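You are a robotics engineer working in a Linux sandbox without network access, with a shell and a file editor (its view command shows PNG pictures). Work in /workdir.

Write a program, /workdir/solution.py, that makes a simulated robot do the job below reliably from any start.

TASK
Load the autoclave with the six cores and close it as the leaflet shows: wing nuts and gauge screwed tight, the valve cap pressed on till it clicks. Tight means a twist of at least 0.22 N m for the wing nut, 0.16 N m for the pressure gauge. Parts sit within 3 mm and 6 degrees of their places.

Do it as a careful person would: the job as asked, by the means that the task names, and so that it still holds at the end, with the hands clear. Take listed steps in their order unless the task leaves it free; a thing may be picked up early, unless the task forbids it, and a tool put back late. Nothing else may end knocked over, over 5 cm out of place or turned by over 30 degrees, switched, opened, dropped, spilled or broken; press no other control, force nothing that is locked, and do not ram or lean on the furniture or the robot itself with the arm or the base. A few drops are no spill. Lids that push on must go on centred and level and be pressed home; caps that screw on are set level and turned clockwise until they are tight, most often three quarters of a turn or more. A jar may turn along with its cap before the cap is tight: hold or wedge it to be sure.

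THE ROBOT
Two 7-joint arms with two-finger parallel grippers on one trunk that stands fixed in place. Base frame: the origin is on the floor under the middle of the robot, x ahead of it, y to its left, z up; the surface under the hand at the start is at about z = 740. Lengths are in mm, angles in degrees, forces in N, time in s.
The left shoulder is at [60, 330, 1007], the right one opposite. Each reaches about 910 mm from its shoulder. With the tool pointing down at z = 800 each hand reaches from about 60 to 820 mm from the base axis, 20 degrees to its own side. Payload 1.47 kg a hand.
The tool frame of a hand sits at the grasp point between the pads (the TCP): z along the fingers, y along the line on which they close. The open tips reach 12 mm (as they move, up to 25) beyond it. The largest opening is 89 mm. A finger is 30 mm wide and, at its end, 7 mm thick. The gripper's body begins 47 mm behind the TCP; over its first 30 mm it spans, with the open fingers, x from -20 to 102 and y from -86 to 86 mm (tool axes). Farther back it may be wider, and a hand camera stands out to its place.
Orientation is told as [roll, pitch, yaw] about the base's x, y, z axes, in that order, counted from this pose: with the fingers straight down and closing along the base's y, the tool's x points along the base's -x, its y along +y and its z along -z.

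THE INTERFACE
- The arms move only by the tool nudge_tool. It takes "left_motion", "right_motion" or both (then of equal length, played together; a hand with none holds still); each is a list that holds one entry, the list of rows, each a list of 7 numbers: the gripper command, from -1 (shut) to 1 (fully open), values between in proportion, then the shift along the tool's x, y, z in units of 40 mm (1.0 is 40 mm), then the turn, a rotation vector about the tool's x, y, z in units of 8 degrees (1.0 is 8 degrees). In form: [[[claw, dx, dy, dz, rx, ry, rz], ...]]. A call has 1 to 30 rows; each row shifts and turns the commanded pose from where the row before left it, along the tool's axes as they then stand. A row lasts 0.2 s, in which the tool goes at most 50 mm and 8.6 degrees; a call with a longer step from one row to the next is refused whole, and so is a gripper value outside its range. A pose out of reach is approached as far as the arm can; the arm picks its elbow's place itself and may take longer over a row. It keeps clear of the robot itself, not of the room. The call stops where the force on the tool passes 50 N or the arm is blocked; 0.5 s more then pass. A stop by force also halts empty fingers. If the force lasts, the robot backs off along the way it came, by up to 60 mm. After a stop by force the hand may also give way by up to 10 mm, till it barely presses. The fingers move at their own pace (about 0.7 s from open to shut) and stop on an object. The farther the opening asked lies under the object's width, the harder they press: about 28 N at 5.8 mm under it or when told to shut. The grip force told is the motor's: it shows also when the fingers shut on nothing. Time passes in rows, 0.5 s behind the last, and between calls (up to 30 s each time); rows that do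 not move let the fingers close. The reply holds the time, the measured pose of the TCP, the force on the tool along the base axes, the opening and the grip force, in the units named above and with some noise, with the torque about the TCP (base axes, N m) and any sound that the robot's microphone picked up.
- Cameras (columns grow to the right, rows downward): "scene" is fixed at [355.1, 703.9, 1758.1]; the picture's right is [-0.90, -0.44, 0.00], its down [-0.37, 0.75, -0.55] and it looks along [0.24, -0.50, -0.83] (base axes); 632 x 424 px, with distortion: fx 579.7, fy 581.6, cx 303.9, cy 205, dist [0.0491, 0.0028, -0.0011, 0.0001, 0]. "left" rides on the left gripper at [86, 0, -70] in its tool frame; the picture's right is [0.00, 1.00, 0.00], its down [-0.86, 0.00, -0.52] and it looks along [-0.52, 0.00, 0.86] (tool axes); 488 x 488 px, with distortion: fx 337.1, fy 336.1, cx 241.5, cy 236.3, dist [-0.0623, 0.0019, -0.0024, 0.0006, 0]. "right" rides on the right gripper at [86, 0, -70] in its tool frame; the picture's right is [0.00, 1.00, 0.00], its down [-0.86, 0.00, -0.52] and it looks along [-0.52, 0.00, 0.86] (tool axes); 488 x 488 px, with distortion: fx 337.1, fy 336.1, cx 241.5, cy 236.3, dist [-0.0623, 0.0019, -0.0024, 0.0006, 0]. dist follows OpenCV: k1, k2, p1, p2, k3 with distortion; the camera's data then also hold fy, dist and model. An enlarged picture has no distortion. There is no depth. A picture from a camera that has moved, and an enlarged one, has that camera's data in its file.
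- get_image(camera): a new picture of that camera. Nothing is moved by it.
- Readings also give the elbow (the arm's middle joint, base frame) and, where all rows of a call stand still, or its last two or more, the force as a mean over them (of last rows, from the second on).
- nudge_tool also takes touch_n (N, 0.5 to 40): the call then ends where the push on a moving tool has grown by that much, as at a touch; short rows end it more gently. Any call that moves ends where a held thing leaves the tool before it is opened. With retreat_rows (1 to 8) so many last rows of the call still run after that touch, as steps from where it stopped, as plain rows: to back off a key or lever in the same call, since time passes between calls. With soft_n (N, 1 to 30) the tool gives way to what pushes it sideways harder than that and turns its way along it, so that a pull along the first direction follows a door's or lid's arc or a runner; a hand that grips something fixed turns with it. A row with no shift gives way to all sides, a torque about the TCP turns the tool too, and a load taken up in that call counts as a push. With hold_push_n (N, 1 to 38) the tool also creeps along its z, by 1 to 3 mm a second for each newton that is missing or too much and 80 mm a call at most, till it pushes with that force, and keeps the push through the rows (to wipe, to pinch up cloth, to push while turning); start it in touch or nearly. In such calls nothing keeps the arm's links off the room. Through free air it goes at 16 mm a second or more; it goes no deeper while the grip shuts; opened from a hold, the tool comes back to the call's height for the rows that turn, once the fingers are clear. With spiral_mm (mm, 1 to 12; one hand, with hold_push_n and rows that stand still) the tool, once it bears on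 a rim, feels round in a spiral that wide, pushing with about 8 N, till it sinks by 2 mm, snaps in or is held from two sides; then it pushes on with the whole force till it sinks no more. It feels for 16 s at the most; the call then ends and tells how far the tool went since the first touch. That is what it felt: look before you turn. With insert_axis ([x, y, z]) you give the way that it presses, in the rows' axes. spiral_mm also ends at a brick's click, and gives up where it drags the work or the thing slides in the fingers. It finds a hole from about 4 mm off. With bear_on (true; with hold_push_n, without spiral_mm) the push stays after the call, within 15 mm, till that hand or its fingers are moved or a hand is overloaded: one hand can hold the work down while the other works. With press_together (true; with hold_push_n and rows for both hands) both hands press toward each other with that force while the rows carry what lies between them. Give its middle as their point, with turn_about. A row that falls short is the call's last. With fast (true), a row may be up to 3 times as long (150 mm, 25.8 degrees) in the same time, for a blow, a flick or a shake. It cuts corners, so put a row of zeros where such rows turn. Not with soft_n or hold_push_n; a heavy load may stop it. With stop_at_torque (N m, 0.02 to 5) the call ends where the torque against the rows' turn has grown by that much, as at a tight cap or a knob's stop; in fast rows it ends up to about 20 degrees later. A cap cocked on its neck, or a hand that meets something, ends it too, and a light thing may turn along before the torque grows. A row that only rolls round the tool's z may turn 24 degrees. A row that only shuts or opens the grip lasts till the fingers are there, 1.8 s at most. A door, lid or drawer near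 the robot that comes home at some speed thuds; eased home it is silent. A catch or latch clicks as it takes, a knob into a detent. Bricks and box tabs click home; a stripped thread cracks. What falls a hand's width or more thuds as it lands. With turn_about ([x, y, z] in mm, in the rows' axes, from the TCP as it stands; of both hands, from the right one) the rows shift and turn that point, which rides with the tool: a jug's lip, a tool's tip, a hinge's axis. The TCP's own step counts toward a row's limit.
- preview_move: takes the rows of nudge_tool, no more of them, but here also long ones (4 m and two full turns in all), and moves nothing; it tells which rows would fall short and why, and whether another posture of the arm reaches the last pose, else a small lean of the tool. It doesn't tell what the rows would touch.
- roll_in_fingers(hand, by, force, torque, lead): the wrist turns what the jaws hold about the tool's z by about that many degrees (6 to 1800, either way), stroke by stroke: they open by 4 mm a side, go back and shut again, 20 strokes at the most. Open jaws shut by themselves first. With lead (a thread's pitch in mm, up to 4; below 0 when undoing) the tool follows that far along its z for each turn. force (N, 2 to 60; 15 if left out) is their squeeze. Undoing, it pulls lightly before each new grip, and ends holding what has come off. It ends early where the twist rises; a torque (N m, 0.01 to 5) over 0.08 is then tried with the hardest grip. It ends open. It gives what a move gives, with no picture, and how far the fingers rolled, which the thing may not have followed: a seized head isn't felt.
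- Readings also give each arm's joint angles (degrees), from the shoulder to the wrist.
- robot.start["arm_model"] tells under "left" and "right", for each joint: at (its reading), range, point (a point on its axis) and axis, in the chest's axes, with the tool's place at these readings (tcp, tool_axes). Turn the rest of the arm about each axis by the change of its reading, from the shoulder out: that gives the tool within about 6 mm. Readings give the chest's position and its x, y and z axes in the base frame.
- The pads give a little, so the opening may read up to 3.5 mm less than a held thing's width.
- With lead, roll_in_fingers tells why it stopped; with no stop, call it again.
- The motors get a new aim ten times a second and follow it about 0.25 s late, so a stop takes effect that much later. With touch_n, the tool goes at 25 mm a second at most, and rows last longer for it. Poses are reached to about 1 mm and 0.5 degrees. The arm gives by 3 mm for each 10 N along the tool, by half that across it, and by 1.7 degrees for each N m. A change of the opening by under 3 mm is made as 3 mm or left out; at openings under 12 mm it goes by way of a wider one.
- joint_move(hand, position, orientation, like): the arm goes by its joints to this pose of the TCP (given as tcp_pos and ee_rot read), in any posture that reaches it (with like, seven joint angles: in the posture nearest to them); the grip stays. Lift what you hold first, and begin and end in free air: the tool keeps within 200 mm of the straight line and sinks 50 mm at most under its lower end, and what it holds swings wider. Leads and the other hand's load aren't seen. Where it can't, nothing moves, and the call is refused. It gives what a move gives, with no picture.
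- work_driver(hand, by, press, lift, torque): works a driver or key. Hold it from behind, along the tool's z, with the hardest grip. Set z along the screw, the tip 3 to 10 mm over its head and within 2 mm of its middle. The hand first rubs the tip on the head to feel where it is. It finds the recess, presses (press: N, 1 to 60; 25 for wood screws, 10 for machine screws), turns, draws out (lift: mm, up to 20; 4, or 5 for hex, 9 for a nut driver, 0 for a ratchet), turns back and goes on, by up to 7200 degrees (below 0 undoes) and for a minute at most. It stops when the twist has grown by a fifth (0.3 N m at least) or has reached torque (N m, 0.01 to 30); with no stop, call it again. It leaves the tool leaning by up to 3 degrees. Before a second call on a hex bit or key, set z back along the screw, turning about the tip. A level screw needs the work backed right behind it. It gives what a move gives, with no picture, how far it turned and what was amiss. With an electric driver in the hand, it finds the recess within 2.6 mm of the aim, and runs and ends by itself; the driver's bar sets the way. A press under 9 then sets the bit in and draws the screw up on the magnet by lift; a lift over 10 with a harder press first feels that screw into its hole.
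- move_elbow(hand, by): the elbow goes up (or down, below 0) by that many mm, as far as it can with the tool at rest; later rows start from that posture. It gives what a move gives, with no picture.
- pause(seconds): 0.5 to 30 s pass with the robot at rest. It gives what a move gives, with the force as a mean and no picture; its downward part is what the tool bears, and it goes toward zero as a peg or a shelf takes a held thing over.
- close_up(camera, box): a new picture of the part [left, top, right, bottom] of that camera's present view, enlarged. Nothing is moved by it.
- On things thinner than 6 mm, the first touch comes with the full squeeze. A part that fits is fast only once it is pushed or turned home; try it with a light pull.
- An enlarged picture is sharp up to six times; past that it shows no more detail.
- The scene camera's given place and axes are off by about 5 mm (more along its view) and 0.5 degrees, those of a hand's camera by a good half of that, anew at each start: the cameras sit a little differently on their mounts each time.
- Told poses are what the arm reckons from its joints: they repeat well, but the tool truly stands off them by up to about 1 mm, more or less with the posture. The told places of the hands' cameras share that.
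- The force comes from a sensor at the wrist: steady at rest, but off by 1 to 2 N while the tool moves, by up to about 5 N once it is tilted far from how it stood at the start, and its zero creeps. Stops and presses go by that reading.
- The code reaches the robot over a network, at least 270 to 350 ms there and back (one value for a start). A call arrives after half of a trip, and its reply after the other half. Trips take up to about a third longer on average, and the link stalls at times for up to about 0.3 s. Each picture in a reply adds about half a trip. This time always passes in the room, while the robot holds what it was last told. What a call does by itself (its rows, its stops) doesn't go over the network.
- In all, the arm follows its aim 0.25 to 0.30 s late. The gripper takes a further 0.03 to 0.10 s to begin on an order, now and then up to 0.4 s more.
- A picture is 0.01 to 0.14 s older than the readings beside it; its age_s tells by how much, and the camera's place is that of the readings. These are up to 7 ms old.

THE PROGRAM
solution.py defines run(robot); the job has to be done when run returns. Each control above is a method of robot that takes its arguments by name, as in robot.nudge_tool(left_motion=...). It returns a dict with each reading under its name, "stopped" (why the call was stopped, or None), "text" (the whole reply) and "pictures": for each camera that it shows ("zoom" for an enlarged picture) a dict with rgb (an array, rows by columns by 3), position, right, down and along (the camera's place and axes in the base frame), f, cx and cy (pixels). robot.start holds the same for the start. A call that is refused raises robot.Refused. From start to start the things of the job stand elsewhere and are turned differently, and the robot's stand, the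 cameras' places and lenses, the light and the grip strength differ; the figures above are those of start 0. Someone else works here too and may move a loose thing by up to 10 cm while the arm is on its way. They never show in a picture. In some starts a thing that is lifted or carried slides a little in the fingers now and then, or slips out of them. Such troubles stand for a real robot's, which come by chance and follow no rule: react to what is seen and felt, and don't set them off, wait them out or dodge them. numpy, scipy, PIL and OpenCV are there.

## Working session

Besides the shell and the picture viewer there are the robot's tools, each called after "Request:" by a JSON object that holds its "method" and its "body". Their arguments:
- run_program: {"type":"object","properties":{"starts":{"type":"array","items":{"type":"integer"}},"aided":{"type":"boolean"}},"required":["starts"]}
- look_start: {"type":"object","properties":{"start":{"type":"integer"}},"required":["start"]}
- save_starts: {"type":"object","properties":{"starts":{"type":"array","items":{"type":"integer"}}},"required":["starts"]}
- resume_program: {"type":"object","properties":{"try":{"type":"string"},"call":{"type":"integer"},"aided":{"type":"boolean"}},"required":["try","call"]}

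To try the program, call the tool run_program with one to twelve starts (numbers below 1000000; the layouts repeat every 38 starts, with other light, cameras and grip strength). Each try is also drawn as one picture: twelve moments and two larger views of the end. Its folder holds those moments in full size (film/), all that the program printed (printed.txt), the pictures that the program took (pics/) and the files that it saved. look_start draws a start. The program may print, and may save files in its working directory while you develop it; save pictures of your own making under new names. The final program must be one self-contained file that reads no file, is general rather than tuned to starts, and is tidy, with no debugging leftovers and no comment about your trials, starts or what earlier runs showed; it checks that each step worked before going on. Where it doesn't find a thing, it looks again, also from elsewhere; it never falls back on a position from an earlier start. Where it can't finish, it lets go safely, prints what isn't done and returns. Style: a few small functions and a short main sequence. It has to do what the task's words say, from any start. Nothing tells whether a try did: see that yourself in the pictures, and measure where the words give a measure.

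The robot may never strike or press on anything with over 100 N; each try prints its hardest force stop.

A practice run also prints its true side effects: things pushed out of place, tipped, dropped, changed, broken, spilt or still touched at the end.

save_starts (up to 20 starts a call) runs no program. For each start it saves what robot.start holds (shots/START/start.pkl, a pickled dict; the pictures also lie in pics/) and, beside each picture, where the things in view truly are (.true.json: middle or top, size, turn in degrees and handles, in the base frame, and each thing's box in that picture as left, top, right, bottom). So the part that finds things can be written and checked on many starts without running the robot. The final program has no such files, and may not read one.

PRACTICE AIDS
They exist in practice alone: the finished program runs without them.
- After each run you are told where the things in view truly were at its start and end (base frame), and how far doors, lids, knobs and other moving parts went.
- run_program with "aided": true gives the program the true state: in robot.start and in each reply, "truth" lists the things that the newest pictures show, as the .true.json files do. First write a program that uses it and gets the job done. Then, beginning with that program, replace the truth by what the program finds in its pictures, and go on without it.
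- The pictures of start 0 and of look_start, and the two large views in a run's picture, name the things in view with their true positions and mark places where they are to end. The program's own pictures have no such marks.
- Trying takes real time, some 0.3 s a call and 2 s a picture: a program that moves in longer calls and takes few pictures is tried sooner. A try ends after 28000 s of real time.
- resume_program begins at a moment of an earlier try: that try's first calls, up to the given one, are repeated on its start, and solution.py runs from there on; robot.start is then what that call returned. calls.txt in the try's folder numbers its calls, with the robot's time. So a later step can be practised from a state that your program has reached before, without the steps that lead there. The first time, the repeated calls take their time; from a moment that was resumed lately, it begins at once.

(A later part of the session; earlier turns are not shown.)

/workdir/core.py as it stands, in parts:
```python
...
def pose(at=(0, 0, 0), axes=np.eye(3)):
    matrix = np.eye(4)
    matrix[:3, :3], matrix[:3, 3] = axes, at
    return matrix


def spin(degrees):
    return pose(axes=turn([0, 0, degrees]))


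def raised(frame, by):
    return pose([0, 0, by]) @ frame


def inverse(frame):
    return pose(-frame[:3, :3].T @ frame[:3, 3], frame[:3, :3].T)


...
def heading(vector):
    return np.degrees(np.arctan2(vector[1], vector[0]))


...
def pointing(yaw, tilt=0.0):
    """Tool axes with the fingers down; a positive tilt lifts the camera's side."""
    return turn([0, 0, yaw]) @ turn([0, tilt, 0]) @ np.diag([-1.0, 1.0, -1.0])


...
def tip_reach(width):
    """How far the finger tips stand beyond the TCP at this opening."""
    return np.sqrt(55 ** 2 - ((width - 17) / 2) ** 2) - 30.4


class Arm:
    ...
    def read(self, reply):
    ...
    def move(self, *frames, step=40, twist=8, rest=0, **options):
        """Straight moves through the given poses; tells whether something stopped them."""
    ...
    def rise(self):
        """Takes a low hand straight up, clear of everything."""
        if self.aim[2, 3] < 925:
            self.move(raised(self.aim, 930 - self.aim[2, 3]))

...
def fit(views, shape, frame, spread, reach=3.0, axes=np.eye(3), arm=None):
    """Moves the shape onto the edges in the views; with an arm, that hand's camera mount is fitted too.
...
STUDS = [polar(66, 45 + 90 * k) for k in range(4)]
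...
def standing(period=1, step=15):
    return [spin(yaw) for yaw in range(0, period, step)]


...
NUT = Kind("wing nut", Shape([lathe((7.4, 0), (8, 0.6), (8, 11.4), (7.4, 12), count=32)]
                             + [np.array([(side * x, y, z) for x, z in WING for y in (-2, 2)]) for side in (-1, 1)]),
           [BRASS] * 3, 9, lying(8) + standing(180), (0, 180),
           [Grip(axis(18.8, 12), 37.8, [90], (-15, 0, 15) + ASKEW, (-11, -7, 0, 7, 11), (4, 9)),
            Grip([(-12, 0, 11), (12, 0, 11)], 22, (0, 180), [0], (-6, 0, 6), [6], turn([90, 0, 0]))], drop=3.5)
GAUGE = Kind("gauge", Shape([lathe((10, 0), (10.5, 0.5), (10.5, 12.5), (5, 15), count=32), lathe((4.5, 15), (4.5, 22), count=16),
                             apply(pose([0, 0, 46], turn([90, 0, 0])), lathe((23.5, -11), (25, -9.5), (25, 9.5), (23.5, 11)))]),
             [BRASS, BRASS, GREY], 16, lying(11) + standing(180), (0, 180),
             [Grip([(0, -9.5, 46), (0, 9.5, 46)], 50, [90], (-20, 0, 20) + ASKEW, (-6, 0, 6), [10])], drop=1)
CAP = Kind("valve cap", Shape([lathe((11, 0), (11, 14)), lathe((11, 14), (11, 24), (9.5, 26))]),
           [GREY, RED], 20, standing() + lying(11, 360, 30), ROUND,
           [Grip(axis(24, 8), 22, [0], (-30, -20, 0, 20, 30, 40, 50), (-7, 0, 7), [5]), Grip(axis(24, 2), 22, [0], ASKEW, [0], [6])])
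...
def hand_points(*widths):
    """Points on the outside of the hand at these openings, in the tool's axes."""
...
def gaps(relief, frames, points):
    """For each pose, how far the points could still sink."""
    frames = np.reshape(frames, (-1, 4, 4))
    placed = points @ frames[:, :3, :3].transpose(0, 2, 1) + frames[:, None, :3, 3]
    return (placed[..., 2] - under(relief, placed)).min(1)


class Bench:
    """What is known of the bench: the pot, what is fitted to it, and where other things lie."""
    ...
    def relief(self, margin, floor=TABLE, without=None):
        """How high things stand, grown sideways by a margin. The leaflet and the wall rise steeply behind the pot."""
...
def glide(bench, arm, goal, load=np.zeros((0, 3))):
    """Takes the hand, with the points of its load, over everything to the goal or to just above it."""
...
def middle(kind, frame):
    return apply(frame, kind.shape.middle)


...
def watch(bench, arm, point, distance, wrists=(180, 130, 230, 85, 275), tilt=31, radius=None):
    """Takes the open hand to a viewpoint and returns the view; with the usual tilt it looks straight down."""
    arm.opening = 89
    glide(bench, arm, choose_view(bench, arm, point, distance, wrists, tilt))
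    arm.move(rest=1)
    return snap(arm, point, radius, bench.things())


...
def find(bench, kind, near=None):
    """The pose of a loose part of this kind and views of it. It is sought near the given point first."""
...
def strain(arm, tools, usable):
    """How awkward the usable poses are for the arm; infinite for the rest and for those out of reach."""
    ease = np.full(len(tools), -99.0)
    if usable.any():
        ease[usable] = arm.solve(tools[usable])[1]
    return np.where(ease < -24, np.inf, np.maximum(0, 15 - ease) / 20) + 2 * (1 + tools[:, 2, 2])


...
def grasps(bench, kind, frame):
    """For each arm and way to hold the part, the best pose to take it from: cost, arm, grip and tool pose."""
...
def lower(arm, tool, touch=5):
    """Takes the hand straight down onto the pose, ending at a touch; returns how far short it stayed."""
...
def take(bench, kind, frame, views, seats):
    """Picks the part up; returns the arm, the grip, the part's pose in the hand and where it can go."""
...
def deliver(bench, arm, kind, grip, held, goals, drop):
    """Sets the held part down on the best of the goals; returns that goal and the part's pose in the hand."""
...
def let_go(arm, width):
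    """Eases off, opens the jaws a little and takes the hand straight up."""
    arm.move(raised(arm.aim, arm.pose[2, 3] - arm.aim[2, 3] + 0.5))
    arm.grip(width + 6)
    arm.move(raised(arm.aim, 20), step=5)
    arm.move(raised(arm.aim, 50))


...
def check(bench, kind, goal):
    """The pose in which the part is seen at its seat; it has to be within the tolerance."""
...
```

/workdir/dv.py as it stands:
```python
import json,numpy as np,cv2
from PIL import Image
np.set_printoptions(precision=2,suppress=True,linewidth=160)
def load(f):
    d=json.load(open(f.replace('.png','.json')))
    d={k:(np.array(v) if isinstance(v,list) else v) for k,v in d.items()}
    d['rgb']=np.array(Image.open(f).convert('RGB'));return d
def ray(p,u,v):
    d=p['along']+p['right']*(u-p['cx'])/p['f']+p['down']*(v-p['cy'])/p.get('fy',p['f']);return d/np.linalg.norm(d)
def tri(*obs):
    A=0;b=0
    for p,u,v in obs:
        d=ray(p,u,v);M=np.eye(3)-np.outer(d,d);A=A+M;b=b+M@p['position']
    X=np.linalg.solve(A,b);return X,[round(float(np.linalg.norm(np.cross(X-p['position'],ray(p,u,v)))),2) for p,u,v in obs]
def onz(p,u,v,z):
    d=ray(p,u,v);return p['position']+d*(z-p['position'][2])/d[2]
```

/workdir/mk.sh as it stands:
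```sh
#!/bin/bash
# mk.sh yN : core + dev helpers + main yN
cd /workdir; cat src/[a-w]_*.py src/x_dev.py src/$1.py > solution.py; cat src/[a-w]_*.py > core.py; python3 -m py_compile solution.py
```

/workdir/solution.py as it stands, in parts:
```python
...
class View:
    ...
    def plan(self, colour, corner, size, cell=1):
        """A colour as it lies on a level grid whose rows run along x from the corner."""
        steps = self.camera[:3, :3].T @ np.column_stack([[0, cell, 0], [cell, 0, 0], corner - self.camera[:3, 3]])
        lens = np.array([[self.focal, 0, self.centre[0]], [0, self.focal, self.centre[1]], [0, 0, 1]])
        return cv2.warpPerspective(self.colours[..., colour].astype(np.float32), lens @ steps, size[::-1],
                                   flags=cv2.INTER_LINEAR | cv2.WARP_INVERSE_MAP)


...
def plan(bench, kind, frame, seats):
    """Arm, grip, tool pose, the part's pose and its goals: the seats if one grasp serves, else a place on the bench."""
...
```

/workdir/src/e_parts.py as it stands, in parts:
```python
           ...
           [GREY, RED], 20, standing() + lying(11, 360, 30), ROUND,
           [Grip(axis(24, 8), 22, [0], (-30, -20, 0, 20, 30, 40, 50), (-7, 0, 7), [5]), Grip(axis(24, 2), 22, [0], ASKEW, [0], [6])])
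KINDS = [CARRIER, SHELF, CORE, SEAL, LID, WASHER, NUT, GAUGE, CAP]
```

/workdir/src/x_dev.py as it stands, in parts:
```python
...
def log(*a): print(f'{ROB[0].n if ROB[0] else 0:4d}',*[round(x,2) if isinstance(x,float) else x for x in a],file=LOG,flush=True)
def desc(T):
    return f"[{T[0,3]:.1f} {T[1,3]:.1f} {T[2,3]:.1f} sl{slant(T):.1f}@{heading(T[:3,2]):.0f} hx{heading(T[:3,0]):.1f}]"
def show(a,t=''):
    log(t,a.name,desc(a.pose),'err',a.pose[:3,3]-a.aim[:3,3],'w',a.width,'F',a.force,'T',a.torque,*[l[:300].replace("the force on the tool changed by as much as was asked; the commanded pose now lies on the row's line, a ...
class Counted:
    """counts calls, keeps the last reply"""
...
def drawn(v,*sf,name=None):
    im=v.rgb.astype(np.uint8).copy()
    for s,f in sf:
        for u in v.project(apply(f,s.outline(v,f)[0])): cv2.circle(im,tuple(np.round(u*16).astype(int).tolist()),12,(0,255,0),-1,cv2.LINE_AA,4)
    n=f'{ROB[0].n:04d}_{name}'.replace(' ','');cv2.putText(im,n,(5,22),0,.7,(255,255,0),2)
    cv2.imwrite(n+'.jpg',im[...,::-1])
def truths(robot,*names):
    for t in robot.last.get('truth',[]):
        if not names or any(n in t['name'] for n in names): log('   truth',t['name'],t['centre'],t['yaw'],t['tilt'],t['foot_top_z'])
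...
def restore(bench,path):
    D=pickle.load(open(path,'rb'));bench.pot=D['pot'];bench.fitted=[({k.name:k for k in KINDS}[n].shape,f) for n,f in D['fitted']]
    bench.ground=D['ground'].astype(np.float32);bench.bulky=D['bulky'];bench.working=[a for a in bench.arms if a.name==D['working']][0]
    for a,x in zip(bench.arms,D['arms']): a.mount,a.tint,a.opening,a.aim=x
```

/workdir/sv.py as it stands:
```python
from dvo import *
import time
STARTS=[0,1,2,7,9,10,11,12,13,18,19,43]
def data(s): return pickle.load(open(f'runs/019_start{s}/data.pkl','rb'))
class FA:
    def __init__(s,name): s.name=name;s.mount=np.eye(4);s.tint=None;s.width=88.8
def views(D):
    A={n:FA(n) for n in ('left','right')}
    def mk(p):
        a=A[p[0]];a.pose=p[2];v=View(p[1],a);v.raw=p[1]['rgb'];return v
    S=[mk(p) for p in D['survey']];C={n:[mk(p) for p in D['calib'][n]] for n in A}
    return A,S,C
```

View /workdir/v/a.png

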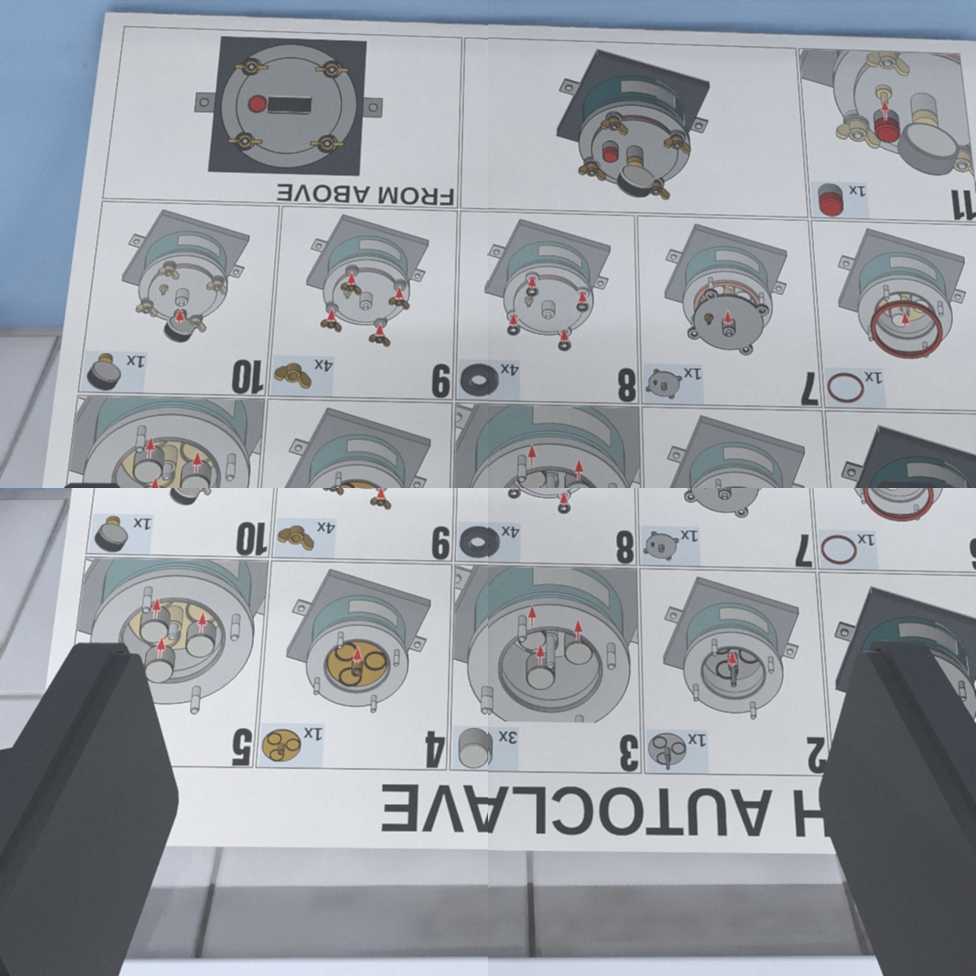

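```bash
cd /workdir && cat dvo.py && cat > t4.py <<'E'
from sv import *
import core
core.log=print;core.desc=desc
class Rb: start=pickle.load(open('shots/0/start.pkl','rb'));Refused=Exception
exec(open('src/x_dev.py').read().split('def restore')[1].join(['def restore','']))
b=Bench(Rb);restore(b,'runs/022_start0/bench296.pkl')
print([ (desc(f)) for s,f in b.fitted])
b.fitted.append((NUT.shape,pose(STUDS[2]+[0,0,19])))
b.fitted.append((GAUGE.shape,pose([0,0,40])@spin(88)))
fr=pose([694.3,83.7,738.9]);seats=b.pot@pose([0,-36,19])@np.array(standing(360))
rel=b.relief(2,without=(CAP.shape,fr))
for cost,arm,grip,tool,part in grasps(b,CAP,fr)[:46]:
    held=inverse(tool)@part;tools=seats@inverse(held);rise=1-gaps(rel,tools,hand_points(grip.width+6));st=strain(arm,tools,np.ones(len(tools),bool))
    i=(rise+100*np.isinf(st)).argmin()
    print(arm.name,round(cost,2),desc(inverse(held)),round(rise[i],1),round(st[i],2),desc(tools[i]))
E
python3 t4.py
```

```text
from core import *
import glob,pickle,json
from dv import load
from vis import save
np.set_printoptions(precision=2,suppress=True,linewidth=180)
def V(run,i,mount=np.eye(4)):
    f=glob.glob(f'runs/{run:03d}_*/pics/{i:03d}_*.png')[0];v=View(load(f),mount);v.raw=load(f)['rgb'];return v
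def draw(v,*sf,k=1):
    im=cv2.resize(getattr(v,'raw',v.rgb).astype(np.uint8),None,fx=k,fy=k,interpolation=cv2.INTER_CUBIC)
    for s,f in sf:
        for u in v.project(apply(f,s.outline(v,f)[0])):
            cv2.circle(im,tuple(np.round(((u+.5)*k-.5)*16).astype(int).tolist()),9,(0,255,0),-1,cv2.LINE_AA,4)
    return im
def desc(T): return f"[{T[0,3]:.2f} {T[1,3]:.2f} {T[2,3]:.2f} yaw {heading(T[:3,0]):.2f} slant {slant(T):.2f}]"
def vec(T): return np.r_[T[:3,3],Rotation.from_matrix(T[:3,:3]).as_rotvec(degrees=True)]
class Fake: mount=np.eye(4)
['[-0.27 -0.23 0.67 yaw 75.06 slant 0.29]', '[-0.42 -0.45 7.13 yaw -90.15 slant 0.80]', '[44.96 46.71 14.87 yaw -118.68 slant 1.37]', '[-46.79 47.10 14.90 yaw 119.94 slant 1.11]', '[-47.09 -46.20 15.08 yaw -134.73 slant 1.64]', '[46.36 -46.43 15.47 yaw -30.83 slant 1.76]']
left 0.36 [7.00 0.00 35.54 yaw -180.00 slant 180.00] 10.6 0.0 [548.34 30.58 895.04 yaw -89.94 slant 179.80]
left 0.36 [0.00 0.00 35.54 yaw -180.00 slant 180.00] 10.6 0.0 [548.35 23.58 895.03 yaw -89.94 slant 179.80]
left 0.36 [-7.00 -0.00 35.54 yaw -180.00 slant 180.00] 10.6 0.0 [548.34 30.58 895.04 yaw 90.06 slant 179.80]
left 0.48 [-0.11 0.00 36.76 yaw 180.00 slant 160.00] -8.5 0.12 [548.35 23.48 896.24 yaw -90.01 slant 159.89]
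left 0.48 [-6.68 0.00 34.36 yaw 180.00 slant 160.00] 5.4 0.12 [548.35 16.90 893.84 yaw -90.01 slant 159.89]
left 0.48 [-13.26 0.00 31.97 yaw 180.00 slant 160.00] 5.9 0.12 [548.35 10.33 891.43 yaw -90.01 slant 159.89]
left 0.48 [13.26 -0.00 31.97 yaw 180.00 slant 160.00] 5.9 0.12 [548.35 10.33 891.43 yaw 89.99 slant 159.89]
left 0.48 [6.68 -0.00 34.36 yaw 180.00 slant 160.00] 5.4 0.12 [548.35 16.90 893.84 yaw 89.99 slant 159.89]
left 0.48 [0.11 -0.00 36.76 yaw 180.00 slant 160.00] -7.4 0.12 [548.35 23.48 896.24 yaw 89.99 slant 159.89]
left 0.63 [-3.71 -0.00 36.42 yaw 180.00 slant 150.00] -1.7 0.27 [548.36 19.87 895.90 yaw -90.04 slant 149.89]
left 0.63 [-9.77 -0.00 32.92 yaw 180.00 slant 150.00] 7.1 0.27 [548.35 13.82 892.39 yaw -90.04 slant 149.89]
left 0.63 [9.77 0.00 32.92 yaw 180.00 slant 150.00] 7.1 0.32 [548.35 13.82 892.39 yaw 89.96 slant 149.89]
left 0.63 [3.71 0.00 36.42 yaw 180.00 slant 150.00] -1.7 0.3 [548.36 19.87 895.90 yaw 89.96 slant 149.89]
left 0.75 [15.83 0.00 31.35 yaw 180.00 slant 150.00] 5.8 0.32 [548.35 7.76 890.81 yaw 89.96 slant 149.89]
left 0.77 [12.56 0.00 31.04 yaw -180.00 slant 140.00] 8.7 0.52 [548.35 11.03 890.50 yaw 89.91 slant 139.89]
left 0.77 [7.20 -0.00 35.47 yaw -180.00 slant 140.00] -0.4 0.51 [548.36 16.38 894.94 yaw 89.91 slant 139.89]
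left 0.81 [-15.83 0.00 31.97 yaw 180.00 slant 150.00] 5.2 0.27 [548.35 7.76 891.42 yaw -90.04 slant 149.89]
right 0.81 [-0.11 0.00 36.76 yaw 180.00 slant 160.00] -8.5 0.12 [548.35 23.48 896.24 yaw -90.01 slant 159.89]
left 0.84 [9.83 0.00 31.36 yaw -180.00 slant 148.00] 8.6 0.37 [548.35 13.77 890.83 yaw 89.95 slant 147.89]
left 0.89 [10.47 0.00 33.92 yaw -180.00 slant 130.00] 1.1 1.47 [548.35 13.12 893.39 yaw 89.85 slant 129.89]
left 1.01 [14.97 -0.00 29.87 yaw -180.00 slant 130.00] 64.6 0.71 [548.32 38.57 889.38 yaw -89.73 slant 130.10]
left 1.14 [-9.83 0.00 36.01 yaw -180.00 slant 148.00] 4.0 0.31 [548.36 13.76 895.47 yaw -90.05 slant 147.89]
left 1.19 [13.11 -0.00 30.56 yaw 180.00 slant 135.00] 8.9 0.59 [548.35 10.48 890.02 yaw 89.88 slant 134.89]
left 1.19 [17.92 0.00 31.04 yaw -180.00 slant 140.00] 8.7 0.51 [548.35 5.67 890.49 yaw 89.91 slant 139.89]
right 1.27 [-6.68 0.00 34.36 yaw 180.00 slant 160.00] 5.4 0.12 [548.35 16.90 893.84 yaw -90.01 slant 159.89]
left 1.49 [19.47 0.00 29.87 yaw -180.00 slant 130.00] 67.3 0.72 [543.31 4.78 889.33 yaw 74.82 slant 129.94]
left 1.57 [15.19 0.00 32.27 yaw -180.00 slant 125.00] 64.1 0.85 [548.32 38.78 891.78 yaw -89.69 slant 125.10]
right 1.99 [19.47 0.00 29.87 yaw 180.00 slant 130.00] 9.1 0.72 [548.35 4.12 889.31 yaw 89.85 slant 129.89]
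```

```bash
cd /workdir && diff <(sed -n '1,/^import pickle/p' runs/026_start0/solution.py) <(sed -n '1,/^import pickle/p' solution.py); cat >> t4.py <<'E'
plan(b,CAP,fr,seats)
for y in (0,30,60,90,120,150):
    b.fitted[-2]=(NUT.shape,pose(STUDS[2]+[0,0,21])@spin(y));plan(b,CAP,fr,seats)
E
python3 t4.py | tail -7
```

```text
plan valve cap left cost 0.6 of 28 direct tool [694.25 83.61 775.66 yaw -120.00 slant 160.00] in part [-0.11 0.00 36.76 yaw 180.00 slant 160.00]
plan valve cap left cost 0.6 of 28 direct tool [694.25 83.61 775.66 yaw -120.00 slant 160.00] in part [-0.11 0.00 36.76 yaw 180.00 slant 160.00]
plan valve cap left cost 0.6 of 28 direct tool [696.03 90.16 773.26 yaw 75.00 slant 160.00] in part [-6.68 0.00 34.36 yaw 180.00 slant 160.00]
plan valve cap left cost 0.6 of 28 direct tool [694.25 83.61 775.66 yaw -120.00 slant 160.00] in part [-0.11 0.00 36.76 yaw 180.00 slant 160.00]
plan valve cap left cost 0.6 of 28 direct tool [694.25 83.61 775.66 yaw -120.00 slant 160.00] in part [-0.11 0.00 36.76 yaw 180.00 slant 160.00]
plan valve cap left cost 0.6 of 28 direct tool [694.25 83.61 775.66 yaw -120.00 slant 160.00] in part [-0.11 0.00 36.76 yaw 180.00 slant 160.00]
plan valve cap left cost 0.6 of 28 direct tool [694.25 83.61 775.66 yaw -120.00 slant 160.00] in part [-0.11 0.00 36.76 yaw 180.00 slant 160.00]
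```

```bash
cd /workdir && cat > src/y6.py <<'E'


def psi(a,F=None):
    F=a.aim if F is None else F
    return (heading(F[:3,1])-90-heading(F[:3,3]-a.shoulder))%360
def strokes(bench,arm,kind,now,goal,tips,width,opening,pitch,fast,more):
    F=min([pose([*goal[:2,3],now[2,3]+tips+tip_reach(width)],pointing(heading(now[:3,0])+y)) for y in (0,180)],key=lambda F:abs(psi(arm,F)-200))
    arm.opening=opening;glide(bench,arm,F);lower(arm,F);show(arm,'down');arm.grip(0);show(arm,'shut')
    total=0;st=False
    for k in range(16):
        while psi(arm)>91 and not st:
            amount=psi(arm)-90 if total<fast else min(30,psi(arm)-90);p0=psi(arm)
            st=arm.move(*[raised(arm.aim@spin(amount*f),-pitch*amount*f/360) for f in (.5,1)],twist=12 if total<fast else 3,stop_at_torque=0.12);total+=p0-psi(arm)
            show(arm,f'turn{k} total {total:.0f}')
        if st: break
        arm.opening=opening
        arm.move(*[arm.aim@spin(-90*f) for f in (0,1,2)],twist=23.5);show(arm,'back')
        arm.grip(0);show(arm,'shut')
    arm.move(rest=4);show(arm,'rest')
    for k in range(more):
        if psi(arm)<40 or arm.torque[2]>.5:break
        arm.move(arm.aim@spin(2),twist=2,rest=2);log(f'more {psi(arm):.1f} {psi(arm,arm.pose):.1f}',arm.width,arm.force,arm.torque,arm.stopped)
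    arm.grip(opening);show(arm,'open');now=goal@spin(heading(arm.aim[:3,0])-heading(goal[:3,0]))
    arm.rise();now=check(bench,kind,now);truths(bench.robot,'nut','gauge')
    bench.fitted.append((kind.shape,inverse(bench.pot)@now))
def seat(bench,kind,at,near,yaws=standing(360)):
    seats=bench.pot@pose(at)@np.array(yaws)
    for _ in range(3):
        frame,views=find(bench,kind,near)
        arm,grip,held,goals=take(bench,kind,frame,views,seats)
        goal,held=deliver(bench,arm,kind,grip,held,goals,20 if goals is seats else 3);now=arm.pose@held;near=middle(kind,now)
        let_go(arm,grip.width)
        if goals is seats: return arm,now,goal
def run(robot):
    robot=Counted(robot);bench=Bench(robot);restore(bench,'/workdir/runs/022_start0/bench296.pkl')
    arm,now,goal=seat(bench,NUT,STUDS[2]+[0,0,26],np.array([557,-106,748.]))
    strokes(bench,arm,NUT,now,raised(goal,-7),15.5,4,48,1.25,1900,30)
    arm,now,goal=seat(bench,GAUGE,[0,0,49],np.array([610,-101,751.]),[spin(y) for y in (-60,120,-45,135)])
    strokes(bench,arm,GAUGE,now,raised(goal,-9),40,22,64,3,900,30)
    kind=CAP
    arm,now,goal=seat(bench,CAP,[0,-36,22],np.array([694,85,753.]))
    now=check(bench,CAP,now);truths(robot,'cap')
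    F=pose(goal[:3,3]+[0,-8,26-3+tip_reach(0)],pointing(90))
    arm.opening=0;glide(bench,arm,F);lower(arm,F,4);show(arm,'touch')
    for k in range(10):
        arm.move(raised(arm.aim,-1.5),step=1,rest=2);show(arm,f'press top {arm.pose[2,3]-tip_reach(0):.1f}')
        if arm.force[2]>38: break
    arm.rise();goal=raised(goal,-3)
    V=[watch(bench,arm,middle(kind,goal),180,(w,),t,60) for w,t in ((120,-20),(240,-20))]
    now,sh=fit(V,kind.shape,goal,(2,2,3,3,3,8),4);log('after',desc(now),sh);truths(robot)
    for i,v in enumerate(V): drawn(v,(kind.shape,now),name=f'after{i}')
E
python3 - <<'E'
import re
p='/workdir/src/e_parts.py';s=open(p).read()
s=s.replace("(-30, -20, 0, 20, 30, 40, 50), (-7, 0, 7), [5]),","(-30, -20, -10, 0, 10, 20, 30, 45), (-7, 0, 7), (0, 5)),")
open(p,'w').write(s)
E
./mk.sh y6
```

```text
(no output)
```

Request:
{"method": "resume_program", "body": {"try": "022_start0", "call": 296, "aided": true}}

```text
start 0: the program ran to its end; ended at 1240 s after 325 calls; force stops 0; side effects: clave core1 on the floor; clave gauge on the floor; picture: runs/027_start0/film.png
truly, at the start (base frame, mm): lower carrier middle [702.0, 234.0, 779.0], turned 91.0 degrees; core shelf middle [563.0, 230.0, 754.0], turned -80.0 degrees; concrete core middle [428.0, 194.0, 752.0], turned -5.0 degrees; concrete core middle [394.0, 127.0, 752.0], turned 60.0 degrees; concrete core middle [764.0, 63.0, 752.0], turned -125.0 degrees; concrete core middle [496.0, 324.0, 752.0], turned 135.0 degrees; concrete core middle [356.0, 270.0, 752.0], turned 90.0 degrees; concrete core middle [487.0, 398.0, 752.0], turned -171.0 degrees; red seal middle [672.0, 415.0, 744.0], turned -92.0 degrees; autoclave lid middle [734.0, -139.0, 760.0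], turned 88.0 degrees; thick washer middle [435.0, -113.0, 757.0], turned -98.0 degrees; thick washer middle [428.0, -163.0, 757.0], turned -98.0 degrees; thick washer middle [421.0, -212.0, 757.0], turned -98.0 degrees; thick washer middle [413.0, -262.0, 757.0], turned -98.0 degrees; wing nut middle [382.0, 57.0, 748.0], turned 174.0 degrees; wing nut middle [426.0, -48.0, 748.0], turned 67.0 degrees
truly, at the end (base frame, mm): lower carrier middle [702.0, 234.0, 779.0], turned 91.0 degrees; core shelf middle [563.0, 230.0, 754.0], turned -80.0 degrees; concrete core middle [428.0, 194.0, 752.0], turned -5.0 degrees; concrete core middle [27.0, 507.0, 14.0], turned 83.0 degrees; concrete core middle [764.0, 63.0, 752.0], turned -125.0 degrees; concrete core middle [496.0, 324.0, 752.0], turned 135.0 degrees; concrete core middle [356.0, 270.0, 752.0], turned 90.0 degrees; concrete core middle [487.0, 398.0, 752.0], turned -171.0 degrees; red seal middle [548.0, 60.0, 844.0], turned 133.0 degrees; autoclave lid middle [548.0, 59.0, 868.0], turned -90.0 degrees; thick washer middle [595.0, 14.0, 856.0], turned 29.0 degrees; thick washer middle [501.0, 107.0, 856.0], turned -85.0 degrees; thick washer middle [595.0, 107.0, 856.0], turned -73.0 degrees; thick washer middle [502.0, 14.0, 856.0], turned -83.0 degrees; wing nut middle [382.0, 57.0, 748.0], turned 174.0 degrees; wing nut middle [426.0, -48.0, 748.0], turned 67.0 degrees
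```

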